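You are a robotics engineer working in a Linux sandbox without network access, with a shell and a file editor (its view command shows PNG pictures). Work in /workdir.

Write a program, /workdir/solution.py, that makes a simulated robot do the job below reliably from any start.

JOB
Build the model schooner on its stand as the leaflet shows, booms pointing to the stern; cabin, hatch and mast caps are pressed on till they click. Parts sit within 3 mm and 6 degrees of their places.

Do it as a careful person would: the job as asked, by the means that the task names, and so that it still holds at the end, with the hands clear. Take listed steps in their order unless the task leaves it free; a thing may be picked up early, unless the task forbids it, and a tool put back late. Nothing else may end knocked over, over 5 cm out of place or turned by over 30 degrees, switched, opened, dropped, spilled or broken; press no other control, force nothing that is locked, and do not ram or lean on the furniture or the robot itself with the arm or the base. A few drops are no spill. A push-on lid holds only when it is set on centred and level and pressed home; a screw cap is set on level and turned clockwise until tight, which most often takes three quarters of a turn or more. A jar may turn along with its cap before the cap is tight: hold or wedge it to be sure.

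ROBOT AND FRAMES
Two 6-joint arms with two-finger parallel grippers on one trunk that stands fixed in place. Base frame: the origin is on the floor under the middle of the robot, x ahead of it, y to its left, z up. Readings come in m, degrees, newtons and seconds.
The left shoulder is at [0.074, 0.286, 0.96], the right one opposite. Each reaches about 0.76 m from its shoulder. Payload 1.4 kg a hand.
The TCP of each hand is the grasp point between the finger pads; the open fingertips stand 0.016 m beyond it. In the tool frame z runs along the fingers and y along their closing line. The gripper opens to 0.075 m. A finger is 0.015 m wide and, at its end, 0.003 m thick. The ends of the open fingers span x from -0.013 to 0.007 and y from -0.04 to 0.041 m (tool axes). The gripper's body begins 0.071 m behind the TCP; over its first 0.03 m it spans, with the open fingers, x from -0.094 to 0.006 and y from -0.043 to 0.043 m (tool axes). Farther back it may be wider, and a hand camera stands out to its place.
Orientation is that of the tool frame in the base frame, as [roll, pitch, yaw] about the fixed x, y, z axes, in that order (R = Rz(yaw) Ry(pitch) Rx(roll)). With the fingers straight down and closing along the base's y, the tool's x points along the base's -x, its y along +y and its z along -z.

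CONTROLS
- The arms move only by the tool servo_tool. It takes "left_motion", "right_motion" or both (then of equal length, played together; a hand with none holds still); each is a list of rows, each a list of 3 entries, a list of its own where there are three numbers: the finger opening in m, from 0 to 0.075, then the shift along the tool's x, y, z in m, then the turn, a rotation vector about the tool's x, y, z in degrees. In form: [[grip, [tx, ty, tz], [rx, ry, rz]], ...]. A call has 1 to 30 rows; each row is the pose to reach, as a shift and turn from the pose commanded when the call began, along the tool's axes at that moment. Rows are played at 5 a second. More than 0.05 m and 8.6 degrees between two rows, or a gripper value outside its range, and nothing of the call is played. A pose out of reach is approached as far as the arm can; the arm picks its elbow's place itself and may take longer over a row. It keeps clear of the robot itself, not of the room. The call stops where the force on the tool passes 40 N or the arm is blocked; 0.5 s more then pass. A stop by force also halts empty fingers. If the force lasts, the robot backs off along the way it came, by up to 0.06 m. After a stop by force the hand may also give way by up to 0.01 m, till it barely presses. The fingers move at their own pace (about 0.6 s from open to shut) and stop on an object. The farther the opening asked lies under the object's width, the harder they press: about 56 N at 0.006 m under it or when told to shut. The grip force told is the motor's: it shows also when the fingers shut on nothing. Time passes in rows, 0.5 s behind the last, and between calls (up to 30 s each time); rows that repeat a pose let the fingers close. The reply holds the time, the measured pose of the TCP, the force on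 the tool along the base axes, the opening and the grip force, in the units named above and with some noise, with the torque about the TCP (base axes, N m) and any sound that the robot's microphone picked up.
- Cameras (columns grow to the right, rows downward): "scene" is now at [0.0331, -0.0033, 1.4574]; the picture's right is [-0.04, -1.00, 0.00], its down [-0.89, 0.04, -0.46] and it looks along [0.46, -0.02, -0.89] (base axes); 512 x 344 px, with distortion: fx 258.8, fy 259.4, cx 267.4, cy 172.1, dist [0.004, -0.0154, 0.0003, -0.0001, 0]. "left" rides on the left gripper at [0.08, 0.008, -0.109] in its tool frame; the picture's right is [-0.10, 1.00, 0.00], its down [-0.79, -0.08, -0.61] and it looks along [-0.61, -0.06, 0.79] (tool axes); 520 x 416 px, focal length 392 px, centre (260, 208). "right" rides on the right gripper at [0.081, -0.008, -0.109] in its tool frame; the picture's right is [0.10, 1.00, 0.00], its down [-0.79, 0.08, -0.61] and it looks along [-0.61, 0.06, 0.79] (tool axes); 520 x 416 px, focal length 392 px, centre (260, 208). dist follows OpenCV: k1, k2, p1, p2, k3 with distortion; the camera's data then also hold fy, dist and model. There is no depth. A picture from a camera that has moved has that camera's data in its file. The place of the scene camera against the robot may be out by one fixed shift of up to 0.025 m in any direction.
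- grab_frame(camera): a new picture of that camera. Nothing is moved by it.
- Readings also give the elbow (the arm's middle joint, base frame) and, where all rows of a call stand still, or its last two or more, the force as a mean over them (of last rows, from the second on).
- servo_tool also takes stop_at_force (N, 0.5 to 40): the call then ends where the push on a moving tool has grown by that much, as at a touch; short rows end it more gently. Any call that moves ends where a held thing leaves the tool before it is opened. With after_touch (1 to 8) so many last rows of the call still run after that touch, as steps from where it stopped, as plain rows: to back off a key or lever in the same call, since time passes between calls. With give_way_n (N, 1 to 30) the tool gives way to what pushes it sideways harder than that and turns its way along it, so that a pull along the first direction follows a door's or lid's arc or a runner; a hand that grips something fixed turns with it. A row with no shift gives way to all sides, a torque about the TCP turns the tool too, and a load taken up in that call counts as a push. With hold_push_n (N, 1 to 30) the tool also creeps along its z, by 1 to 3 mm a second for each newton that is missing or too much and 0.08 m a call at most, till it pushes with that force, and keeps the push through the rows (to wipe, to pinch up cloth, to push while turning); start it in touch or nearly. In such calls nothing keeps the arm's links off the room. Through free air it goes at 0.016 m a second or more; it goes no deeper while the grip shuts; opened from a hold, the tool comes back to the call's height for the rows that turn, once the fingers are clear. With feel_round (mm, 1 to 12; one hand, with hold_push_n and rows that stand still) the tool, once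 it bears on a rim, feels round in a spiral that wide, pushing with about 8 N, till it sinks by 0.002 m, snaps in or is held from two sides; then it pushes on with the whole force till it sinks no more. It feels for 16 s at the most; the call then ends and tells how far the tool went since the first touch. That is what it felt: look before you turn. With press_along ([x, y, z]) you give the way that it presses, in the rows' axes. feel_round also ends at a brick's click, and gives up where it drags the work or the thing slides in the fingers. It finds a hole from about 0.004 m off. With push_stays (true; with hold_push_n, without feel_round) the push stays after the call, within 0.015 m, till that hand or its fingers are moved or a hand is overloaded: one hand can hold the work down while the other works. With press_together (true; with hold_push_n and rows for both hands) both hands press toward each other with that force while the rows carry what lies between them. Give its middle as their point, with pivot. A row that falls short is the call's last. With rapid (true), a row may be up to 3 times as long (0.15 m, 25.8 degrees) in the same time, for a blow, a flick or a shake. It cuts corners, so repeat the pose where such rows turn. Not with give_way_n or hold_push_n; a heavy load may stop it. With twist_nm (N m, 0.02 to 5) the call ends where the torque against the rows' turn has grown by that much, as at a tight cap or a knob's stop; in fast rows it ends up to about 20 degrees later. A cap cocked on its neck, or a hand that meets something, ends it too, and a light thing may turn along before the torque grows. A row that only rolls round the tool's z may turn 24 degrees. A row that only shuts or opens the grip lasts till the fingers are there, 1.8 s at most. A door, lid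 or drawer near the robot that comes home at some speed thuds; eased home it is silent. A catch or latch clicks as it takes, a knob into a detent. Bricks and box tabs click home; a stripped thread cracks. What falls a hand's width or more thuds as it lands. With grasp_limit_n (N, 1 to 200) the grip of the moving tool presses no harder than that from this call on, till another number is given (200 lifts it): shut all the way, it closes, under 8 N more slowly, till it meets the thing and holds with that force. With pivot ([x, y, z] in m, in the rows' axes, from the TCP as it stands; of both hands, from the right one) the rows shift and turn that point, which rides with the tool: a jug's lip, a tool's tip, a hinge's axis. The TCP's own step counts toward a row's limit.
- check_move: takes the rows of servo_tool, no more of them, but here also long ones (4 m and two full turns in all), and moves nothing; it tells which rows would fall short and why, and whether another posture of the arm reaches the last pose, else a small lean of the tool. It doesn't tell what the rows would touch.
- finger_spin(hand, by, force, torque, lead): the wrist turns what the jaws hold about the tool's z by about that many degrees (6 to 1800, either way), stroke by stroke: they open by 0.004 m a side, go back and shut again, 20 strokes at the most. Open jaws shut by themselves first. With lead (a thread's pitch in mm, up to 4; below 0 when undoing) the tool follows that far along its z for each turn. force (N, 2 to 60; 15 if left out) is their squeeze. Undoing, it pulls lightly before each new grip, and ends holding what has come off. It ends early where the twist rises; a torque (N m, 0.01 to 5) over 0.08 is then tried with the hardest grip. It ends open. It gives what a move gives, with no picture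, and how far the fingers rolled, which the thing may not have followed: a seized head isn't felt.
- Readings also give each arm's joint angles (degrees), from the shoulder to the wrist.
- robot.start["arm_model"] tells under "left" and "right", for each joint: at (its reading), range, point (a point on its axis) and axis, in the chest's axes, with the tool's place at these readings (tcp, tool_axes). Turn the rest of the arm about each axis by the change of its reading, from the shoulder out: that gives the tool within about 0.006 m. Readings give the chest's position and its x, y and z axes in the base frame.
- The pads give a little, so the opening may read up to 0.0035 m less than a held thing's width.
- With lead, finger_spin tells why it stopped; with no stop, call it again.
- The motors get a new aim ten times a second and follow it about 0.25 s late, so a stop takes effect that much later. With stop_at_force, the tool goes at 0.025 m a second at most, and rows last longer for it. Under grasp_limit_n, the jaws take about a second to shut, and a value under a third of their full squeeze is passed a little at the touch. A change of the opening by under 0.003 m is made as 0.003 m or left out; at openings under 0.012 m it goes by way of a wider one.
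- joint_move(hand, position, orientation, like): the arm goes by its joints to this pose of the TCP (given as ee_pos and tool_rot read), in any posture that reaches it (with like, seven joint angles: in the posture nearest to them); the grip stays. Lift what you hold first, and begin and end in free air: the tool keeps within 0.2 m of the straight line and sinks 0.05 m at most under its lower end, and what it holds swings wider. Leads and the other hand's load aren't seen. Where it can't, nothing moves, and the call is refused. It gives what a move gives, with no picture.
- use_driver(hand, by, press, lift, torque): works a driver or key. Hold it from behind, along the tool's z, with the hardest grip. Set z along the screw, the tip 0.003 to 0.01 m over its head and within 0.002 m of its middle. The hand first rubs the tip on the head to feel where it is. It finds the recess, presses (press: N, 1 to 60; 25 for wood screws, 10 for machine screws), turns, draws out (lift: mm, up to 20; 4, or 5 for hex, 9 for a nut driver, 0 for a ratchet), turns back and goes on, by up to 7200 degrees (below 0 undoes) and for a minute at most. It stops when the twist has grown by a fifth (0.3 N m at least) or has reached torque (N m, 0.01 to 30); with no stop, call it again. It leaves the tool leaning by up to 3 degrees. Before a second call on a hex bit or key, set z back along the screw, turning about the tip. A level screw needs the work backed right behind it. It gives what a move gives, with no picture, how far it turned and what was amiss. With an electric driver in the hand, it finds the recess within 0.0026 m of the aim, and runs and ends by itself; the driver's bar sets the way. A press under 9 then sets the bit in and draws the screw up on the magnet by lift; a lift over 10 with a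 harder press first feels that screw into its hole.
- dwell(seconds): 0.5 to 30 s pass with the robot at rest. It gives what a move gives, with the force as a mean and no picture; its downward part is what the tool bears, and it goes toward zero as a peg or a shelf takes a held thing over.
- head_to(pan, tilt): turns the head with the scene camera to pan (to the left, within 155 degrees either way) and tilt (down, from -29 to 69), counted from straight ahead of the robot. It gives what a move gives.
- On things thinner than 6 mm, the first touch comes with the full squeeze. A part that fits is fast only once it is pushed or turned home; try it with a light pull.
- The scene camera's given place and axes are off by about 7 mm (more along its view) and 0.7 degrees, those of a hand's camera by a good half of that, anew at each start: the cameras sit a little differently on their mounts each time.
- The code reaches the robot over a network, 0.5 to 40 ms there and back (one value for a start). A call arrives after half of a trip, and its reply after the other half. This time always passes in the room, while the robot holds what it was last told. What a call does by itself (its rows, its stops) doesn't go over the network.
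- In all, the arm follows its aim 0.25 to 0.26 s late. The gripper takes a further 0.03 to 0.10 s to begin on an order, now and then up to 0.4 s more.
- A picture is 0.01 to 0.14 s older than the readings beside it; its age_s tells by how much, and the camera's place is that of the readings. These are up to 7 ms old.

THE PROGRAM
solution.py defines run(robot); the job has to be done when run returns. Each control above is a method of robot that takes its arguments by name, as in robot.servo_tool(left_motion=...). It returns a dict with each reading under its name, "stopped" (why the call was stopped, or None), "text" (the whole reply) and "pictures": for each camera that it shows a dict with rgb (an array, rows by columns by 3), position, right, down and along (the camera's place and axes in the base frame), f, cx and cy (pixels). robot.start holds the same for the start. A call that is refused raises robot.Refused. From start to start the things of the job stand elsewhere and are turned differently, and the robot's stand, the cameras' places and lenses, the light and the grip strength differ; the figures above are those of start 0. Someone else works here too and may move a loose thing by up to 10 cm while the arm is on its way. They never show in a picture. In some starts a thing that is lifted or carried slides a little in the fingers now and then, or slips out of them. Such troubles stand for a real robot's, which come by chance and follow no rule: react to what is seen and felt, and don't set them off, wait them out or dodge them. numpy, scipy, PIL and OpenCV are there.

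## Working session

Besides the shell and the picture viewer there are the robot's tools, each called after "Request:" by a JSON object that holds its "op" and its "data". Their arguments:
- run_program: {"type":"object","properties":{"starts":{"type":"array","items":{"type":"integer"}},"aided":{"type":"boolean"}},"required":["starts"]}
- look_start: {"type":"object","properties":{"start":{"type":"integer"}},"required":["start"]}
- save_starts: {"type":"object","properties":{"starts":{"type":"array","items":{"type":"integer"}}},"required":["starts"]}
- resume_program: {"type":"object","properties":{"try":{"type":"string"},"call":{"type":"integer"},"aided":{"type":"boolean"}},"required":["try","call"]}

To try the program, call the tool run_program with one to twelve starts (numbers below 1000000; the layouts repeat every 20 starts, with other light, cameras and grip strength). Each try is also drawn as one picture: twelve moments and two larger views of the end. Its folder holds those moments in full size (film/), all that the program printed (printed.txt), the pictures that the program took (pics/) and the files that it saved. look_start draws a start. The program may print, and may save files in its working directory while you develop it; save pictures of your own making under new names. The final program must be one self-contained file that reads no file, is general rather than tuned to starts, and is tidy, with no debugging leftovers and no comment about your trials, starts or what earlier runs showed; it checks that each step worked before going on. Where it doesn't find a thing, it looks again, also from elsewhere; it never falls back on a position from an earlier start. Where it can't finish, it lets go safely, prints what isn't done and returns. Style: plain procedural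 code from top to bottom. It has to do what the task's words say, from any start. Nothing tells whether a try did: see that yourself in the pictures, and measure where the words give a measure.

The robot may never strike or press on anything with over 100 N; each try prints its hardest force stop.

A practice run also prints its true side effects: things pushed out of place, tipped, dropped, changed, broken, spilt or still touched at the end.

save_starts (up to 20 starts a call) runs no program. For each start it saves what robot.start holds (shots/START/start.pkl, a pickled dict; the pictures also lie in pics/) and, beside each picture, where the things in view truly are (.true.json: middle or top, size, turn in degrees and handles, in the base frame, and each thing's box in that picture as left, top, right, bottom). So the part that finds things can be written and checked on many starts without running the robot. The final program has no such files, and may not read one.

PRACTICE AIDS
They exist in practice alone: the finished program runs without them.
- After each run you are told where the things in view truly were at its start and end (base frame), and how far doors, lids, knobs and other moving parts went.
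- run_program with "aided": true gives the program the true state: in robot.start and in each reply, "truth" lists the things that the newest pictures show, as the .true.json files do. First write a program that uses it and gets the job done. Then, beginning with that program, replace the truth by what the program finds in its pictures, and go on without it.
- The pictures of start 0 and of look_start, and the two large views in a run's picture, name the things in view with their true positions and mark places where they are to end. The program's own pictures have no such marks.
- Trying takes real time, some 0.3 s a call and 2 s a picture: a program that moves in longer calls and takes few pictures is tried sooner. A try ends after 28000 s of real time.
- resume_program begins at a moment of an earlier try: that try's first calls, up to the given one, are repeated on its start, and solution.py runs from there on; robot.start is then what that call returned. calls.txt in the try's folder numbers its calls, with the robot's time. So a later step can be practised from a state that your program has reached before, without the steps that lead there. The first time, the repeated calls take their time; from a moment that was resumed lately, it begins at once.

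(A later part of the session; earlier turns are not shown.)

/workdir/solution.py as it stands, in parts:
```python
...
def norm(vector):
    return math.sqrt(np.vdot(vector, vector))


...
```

View /workdir/v/b.png

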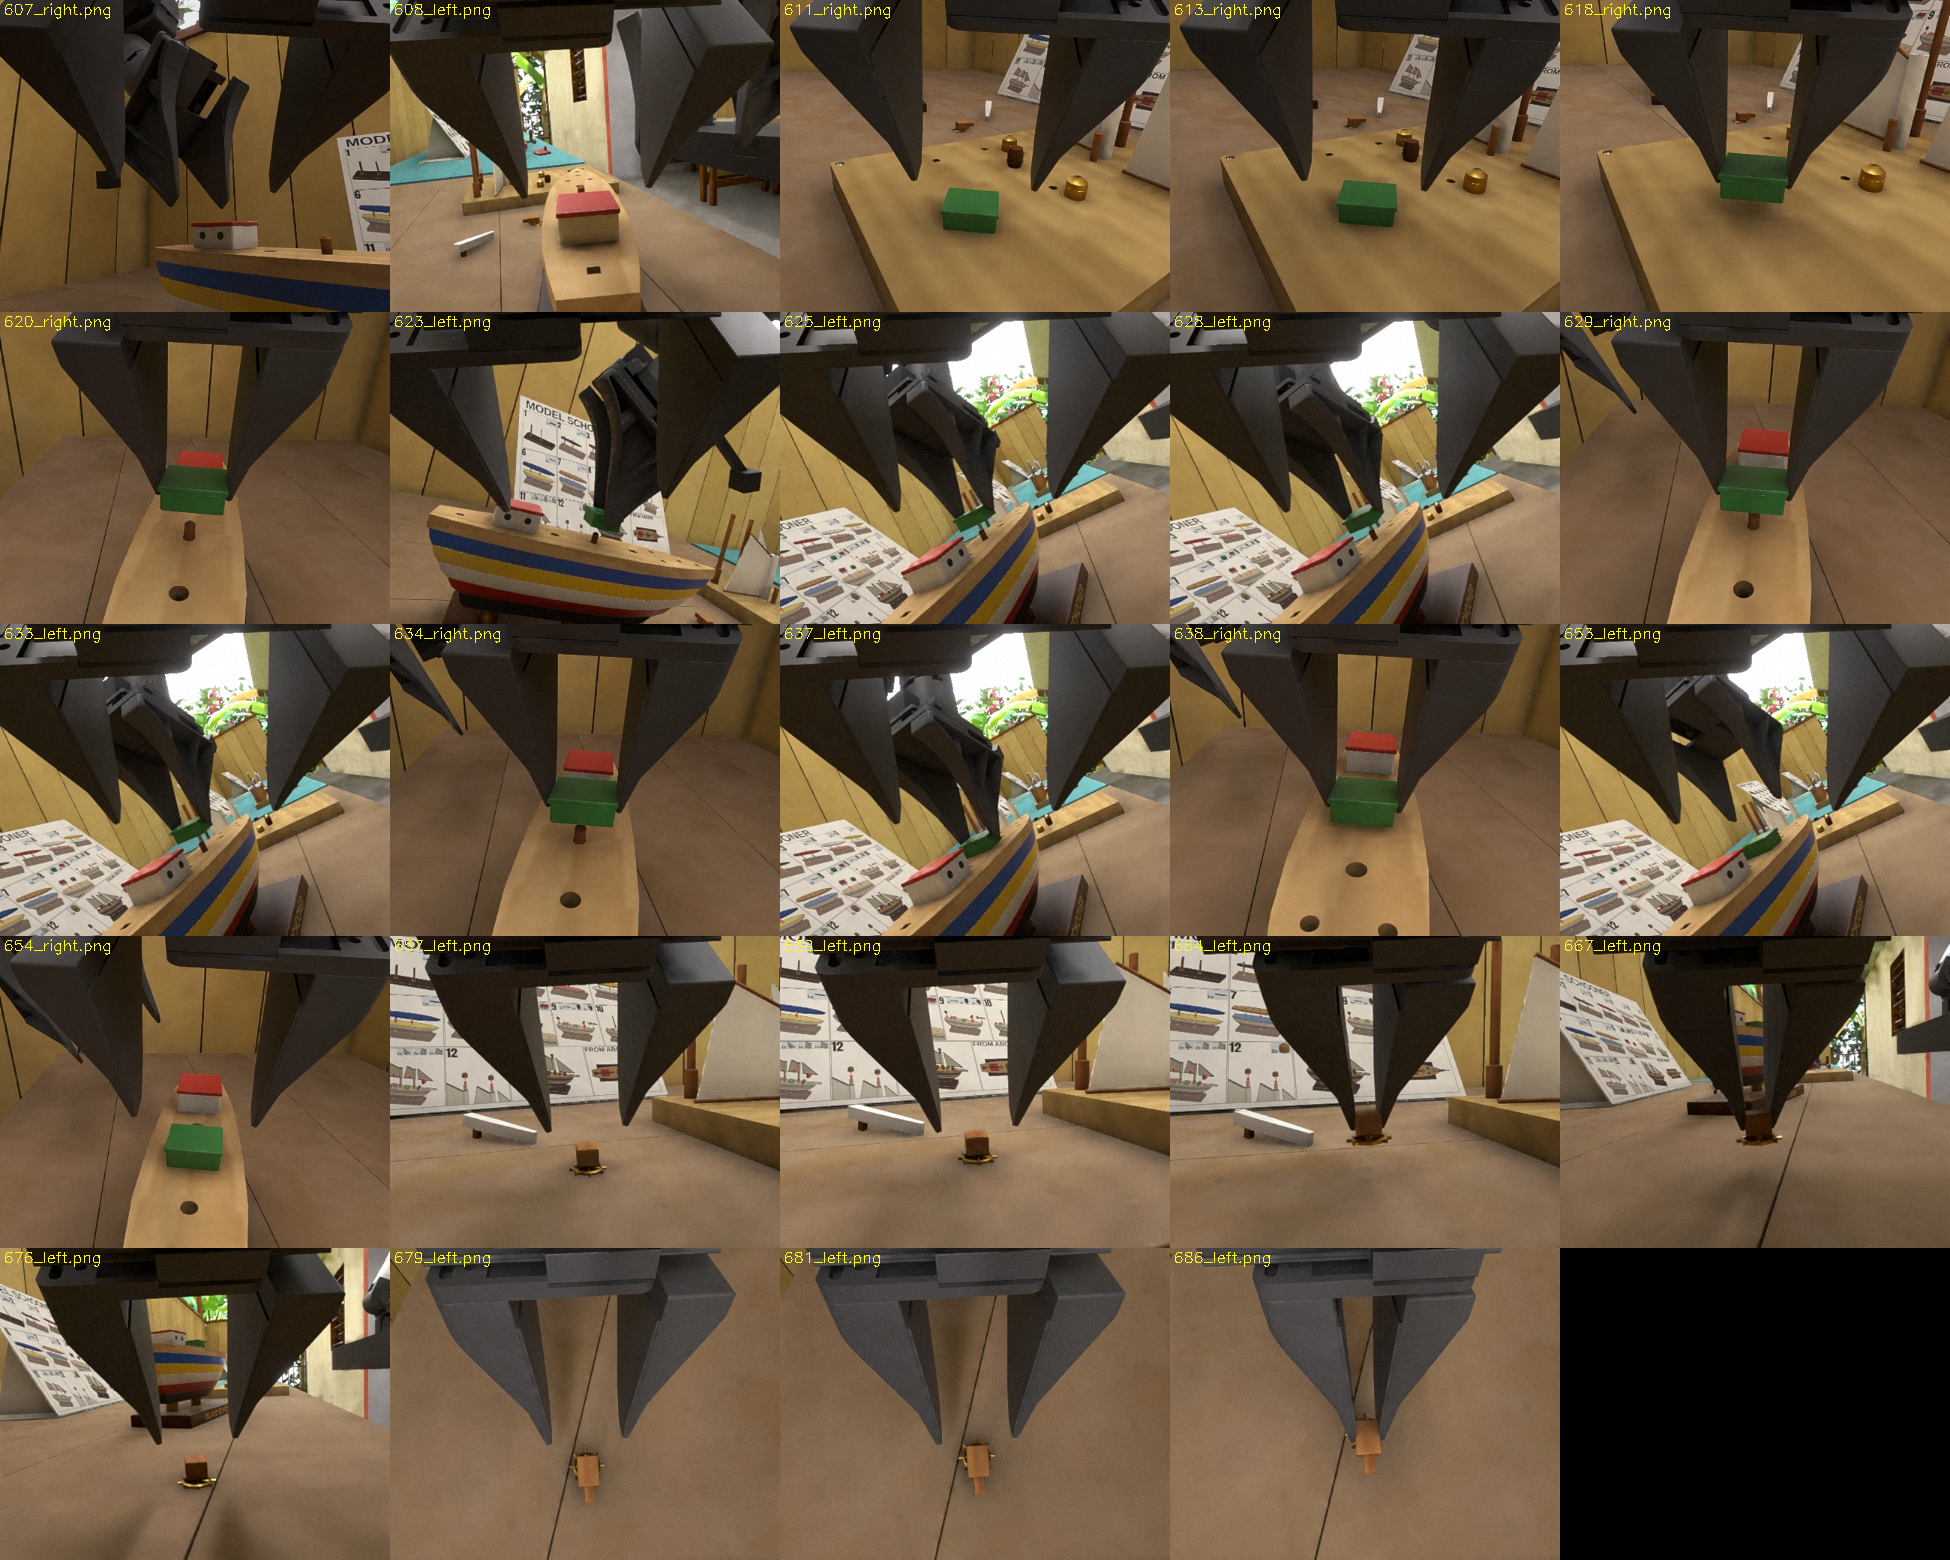

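View /workdir/v/c.png

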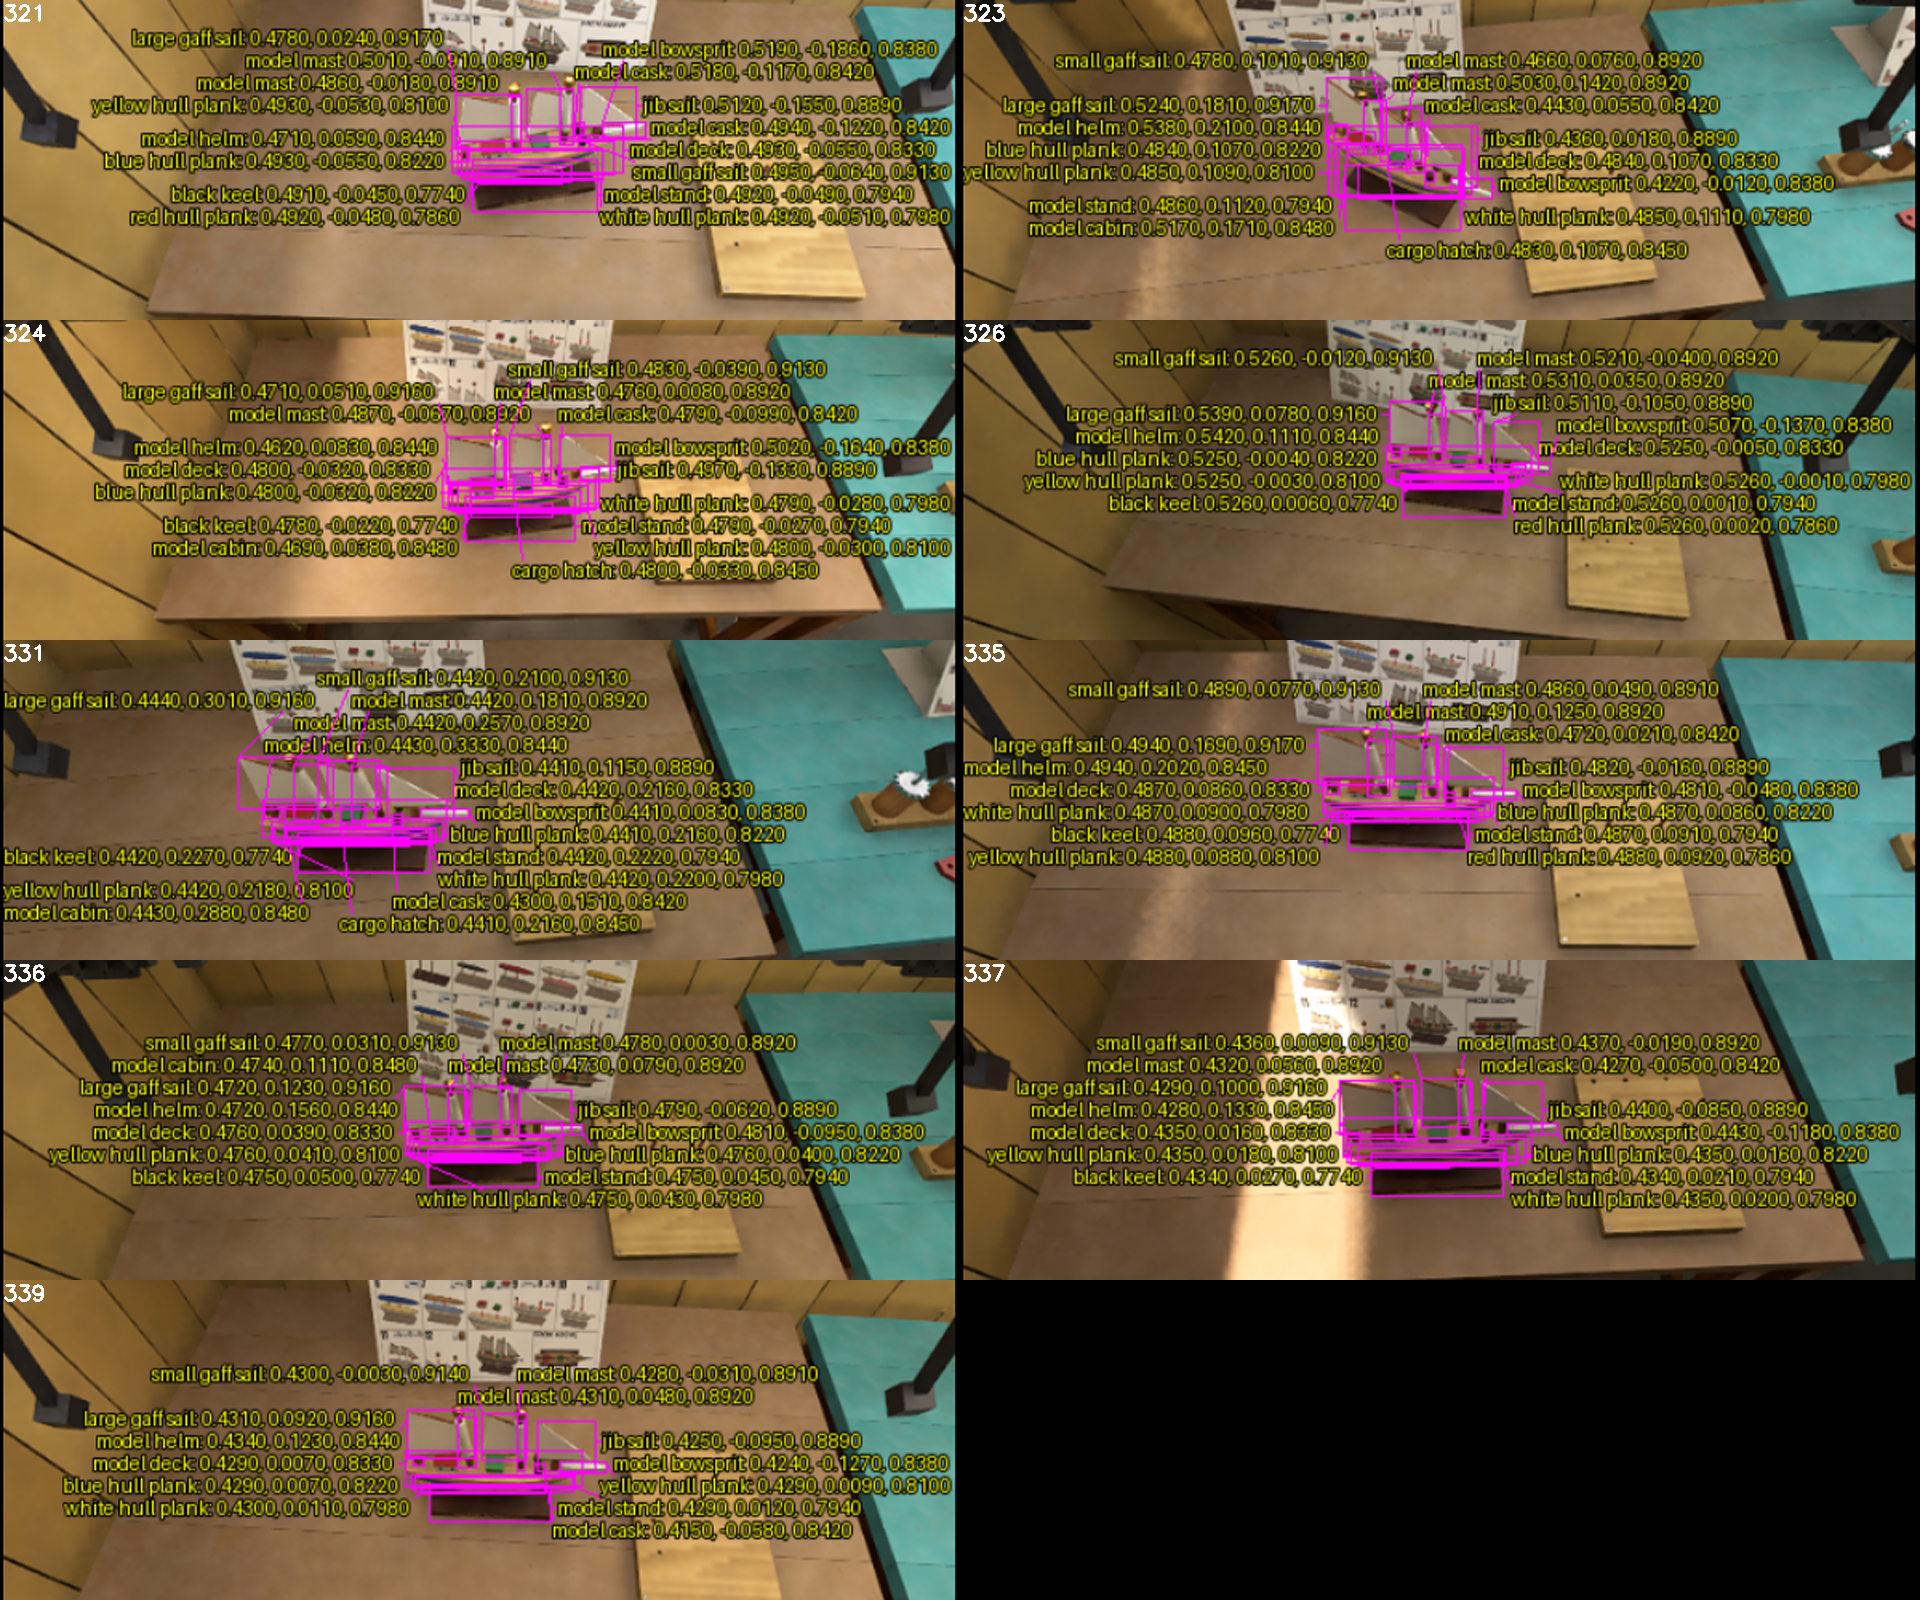

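```bash
cd /workdir && python - <<'E'
import numpy as np
D={ # deck, helm, bowsprit, main, fore, jib, large, small
321:[(493,-55),(471,59),(519,-186),(486,-18),(501,-91),(512,-155),(478,24),(495,-64)],
323:[(484,107),(538,210),(422,-12),(503,142),(466,76),(436,18),(524,181),(478,101)],
324:[(480,-32),(462,83),(502,-164),(476,8),(487,-67),(497,-133),(471,51),(483,-39)],
326:[(525,-5),(542,111),(507,-137),(531,35),(521,-40),(511,-105),(539,78),(526,-12)],
331:[(442,216),(443,333),(441,83),(442,257),(442,181),(441,115),(444,301),(442,210)],
335:[(487,86),(494,202),(481,-48),(491,125),(486,49),(482,-16),(494,169),(489,77)],
336:[(476,39),(472,156),(481,-95),(473,79),(478,3),(479,-62),(472,123),(477,31)],
337:[(435,16),(428,133),(443,-118),(432,56),(437,-19),(440,-85),(429,100),(436,9)],
339:[(429,7),(434,123),(424,-127),(431,48),(428,-31),(425,-95),(431,92),(430,-3)]}
print('    helm bowsprit main(-36) fore(40) jib large small')
for s,p in D.items():
    p=np.array(p,float);u=p[2]-p[1];u/=np.linalg.norm(u);v=np.array([-u[1],u[0]])
    print(s,' '.join('(%6.1f %4.1f)'%((q-p[0])@u,(q-p[0])@v) for q in p[1:]))
E
grep -n -i "lean\|upright\|plumb" solution.py | cut -c1-190 | head -50; grep -n '"mast":' solution.py | cut -c1-250; nproc
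```

```text
    helm bowsprit main(-36) fore(40) jib large small
321 (-116.1  0.3) ( 133.6  0.3) ( -37.7  0.2) (  36.9  0.9) ( 101.8 -0.6) ( -80.4  0.5) (   9.2  0.2)
323 (-116.3  0.2) ( 134.2  0.2) ( -39.8  0.6) (  35.8 -1.6) ( 101.1 -1.3) ( -84.1  1.2) (   8.1 -2.5)
324 (-116.4  0.6) ( 133.8  0.6) ( -40.1  2.4) (  35.7  1.3) ( 102.4  0.6) ( -83.4  4.4) (   7.4  1.8)
326 (-117.2  0.6) ( 133.2  0.6) ( -40.4  0.4) (  35.2  0.9) ( 101.0  0.1) ( -84.1  2.3) (   6.8  2.0)
331 (-117.0  0.1) ( 133.0  0.1) ( -41.0 -0.3) (  35.0  0.3) ( 101.0 -0.2) ( -85.0  1.3) (   6.0  0.0)
335 (-116.2  1.0) ( 134.1  1.0) ( -39.2  2.0) (  37.0  0.9) ( 102.1  0.3) ( -83.3  2.7) (   8.9  2.5)
336 (-117.1  0.2) ( 134.1  0.2) ( -40.1 -1.6) (  36.0  0.7) ( 101.0 -0.6) ( -84.1 -1.0) (   8.0  0.7)
337 (-117.2 -0.0) ( 134.2 -0.0) ( -40.1 -0.6) (  35.1 -0.1) ( 101.1 -1.0) ( -84.2 -1.0) (   7.0  0.6)
339 (-116.1  0.4) ( 134.1  0.4) ( -41.0  0.4) (  38.0  0.5) ( 102.1  0.1) ( -85.0 -1.4) (  10.0  1.4)
316:RESTS = {  # the ways a part lies on a flat top besides upright, as roll and pitch in degrees
321:RARE_RESTS = {  # the same after a fall, or leaning against a pin
324:NEVER_UPRIGHT = ("helm", "bowsprit", "mast", "jib")
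347:    angles = [(0, 0)] * (name not in NEVER_UPRIGHT) + RESTS.get(name, []) + RARE_RESTS.get(name, []) * rare
1598:def joint_fit(name, pose, views, leaning):
1599:    """The pose near this one that suits all the views; a leaning thing may be tilted and raised."""
1601:    doubt, guess = spread((3, 3, 4 if leaning else 0.5), (12, 12, 8) if leaning else (1.5, 1.5, 8)), pose
1610:    merit -= count * (0.04 * leaning + 25 * max(0, sunk - 1.2 * MM) + 100 * max(0, sunk - 5 * MM))
1622:    fits = [joint_fit(other, fit.pose, views, leaning) for other in names for view in views
1623:            for fit in sightings(view, other, middle, 0.015)[:5] for leaning in (False, True)[:1 + (other not in FACING + ("stand",))]]
1967:def leaning_stations(thing, places):
1968:    """At these places, a part can also be set down leaning a little to a side on which it is too broad to topple."""
2043:        places += leaning_stations(thing, places[::1 if legs > 3 else 3]) + raised_stations(thing, stations)
2312:    lean = 1.2 if thing.name in ("mast", "jib") else 0.2 if thing.name in PLANKS else 0.7
2314:    reset(thing, place.parent, place.local @ frame(axes=turn(Z * yaw)), spread(0.25, (lean, lean, swing)))
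2397:    """How the ship may have changed: the stand may have been pushed, a mast may lean over and a gaff may swing round."""
2446:    """Holds a part just over its station, as well in line as the arm can. Returns False if a mast seems to have leant over meanwhile."""
2531:    """If a held part is on a mast, leans that toward the stern by this angle and to neither side."""
2540:    """Pushes a held part home, till it clicks if it has to. A mast has play in its hole and is left leaning as its sail pulls it."""
307:    "mast": make_shape([(lathe([(0, 6.25), (COLLAR, 6.25)]), "wood"), (lathe([(-21, 2.7), (-19.5, 3.75), (0, 3.75)]), "wood"),
317:    "cask": [(0, 93), (180, 0)], "cap": [(0, 90)], "helm": [(0, -90), (0, 90), (90, 21), (-90, 21)], "mast": [(0, 91.5)],
343:BORES = {"mast": 3.9, "cask": 2.7, "helm": 2.95, "bowsprit": 2.95, "jib": 2.95}
1708:    "mast": [(Y, 7.5, (0, 0, 85), (0, 0, 40), 0)],
2
```

```bash
cd /workdir; wc -l src/*
```

```text
   229 src/a_geom.py
   127 src/b_parts.py
    88 src/c_arm.py
   210 src/d_vision.py
   370 src/e_world.py
   373 src/f_motion.py
   288 src/g_find.py
   493 src/h_plan.py
   501 src/i_work.py
   484 src/j_main.py
  3163 total
```

```bash
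cd /workdir && sed -n 2525,2600p solution.py; python lint.py | tail; cmp solution.py runs/027_start339/solution.py && echo "identical to the tested file"; grep -n "open(\|pickle\|truth\|#D\|np.load\|imread" solution.py | head
```

```text
            play(arm, [q] * 4, -np.outer(np.linspace(last, force, 4), Z))
            last = force
    play(arm, [arm.q] * 4, -np.outer(np.linspace(0.7 * last, 0, 4), Z))


def rake_mast(thing, place, angle):
    """If a held part is on a mast, leans that toward the stern by this angle and to neither side."""
    if is_on_a_mast(place):
        mast, height = place.parent, height_over(thing, place)
        raked = mast.socket.local @ MAST_PIVOT @ frame(axes=turn(-Y * angle)) @ inverse(MAST_PIVOT)
        reset(mast, mast.parent, raked, spread(0.25, (1, 1, 0.01)))
        glide(thing.parent, tool_for(thing, place, max(height, 0)), 0.002)


def seat_and_let_go(thing, place):
    """Pushes a held part home, till it clicks if it has to. A mast has play in its hole and is left leaning as its sail pulls it."""
    rake_mast(thing, place, 0)
    push_home(thing, place)
    if thing.name in CLICKING and not thing.clicked and height_over(thing, place) < 0.006:
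        press(thing.parent, thing)
    rake_mast(thing, place, 3 * DEG)
    let_go(thing, place)


def error_of(thing, place):
    """How far a part is from its station: the distance of its middle, and its turn."""
    middle = frame(thing.shape.centre)
    error = step_between(pose_of(as_turned(thing, place)) @ middle, pose_of(thing) @ middle)
    return norm(error[:3]), norm(error[3:5] if thing.name in ROUND else error[3:])


def as_turned(thing, place):
    """Of the station's turns that are all the same to a part, the one nearest to how the part is turned."""
    spin = min(spins_of(thing.name), key=lambda spin: norm(step_between(pose_of(place) @ spin, pose_of(thing))[3:]))
    return Record(**vars(place) | dict(local=place.local @ spin))


def is_in_line(thing, place):
    """Whether a part is in or on its station already, so that pushing and turning it will do."""
    return (thing.socket is not None and beside(thing, place) < 0.005 and height_over(thing, place) < place.depth - 0.003
            and error_of(thing, place)[1] < (70 if "gaff" in thing.name else 25) * DEG)


def transfer(thing, stations):
    """Moves a part to a final one of these stations, if need be by way of others. Returns the arms that saw it arrive."""
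    for _ in range(5):
        held = thing.parent in world.arms.values()
        plan = route_to(thing, stations)
        if not plan:
            raise NoRoute("there is no way to move the " + thing.name)
        stations, final = stations + [each for each in plan.way if each not in stations], plan.to.final
        if not held:
            pick_up(thing, plan)
            look(plan.arm, slide_of(thing))
            check_hold(thing)
            grip, plan = plan.grip, plan_route(thing, [station(pose_of(thing)), Record(**vars(plan.to) | dict(final=True))], 1)
            if not plan:
                shun(thing, grip)
                continue
        thing.out, eyes = plan.out, [plan.arm]
        if plan.to.depth:
            bring_over(thing, plan.to, plan.to.depth + HOVER)
            eyes = enter(thing, plan.to)
            seat_and_let_go(thing, plan.to)
        else:
            put_down(thing, plan.to)
        if final:
            return eyes
        if thing.misses >= 2:
            break
    raise Trouble("the %s hasn't got to its place" % thing.name)


def adjust(thing, place):
    """Takes hold of a part that is in line with its seat and pushes and turns it home."""
    plan = plan_route(thing, [station(pose_of(thing)), station(place.local, place.parent, final=True)], 1)
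unused top []
dups []
unused local plan_route {'cost'}
longest 140
identical to the tested file
```

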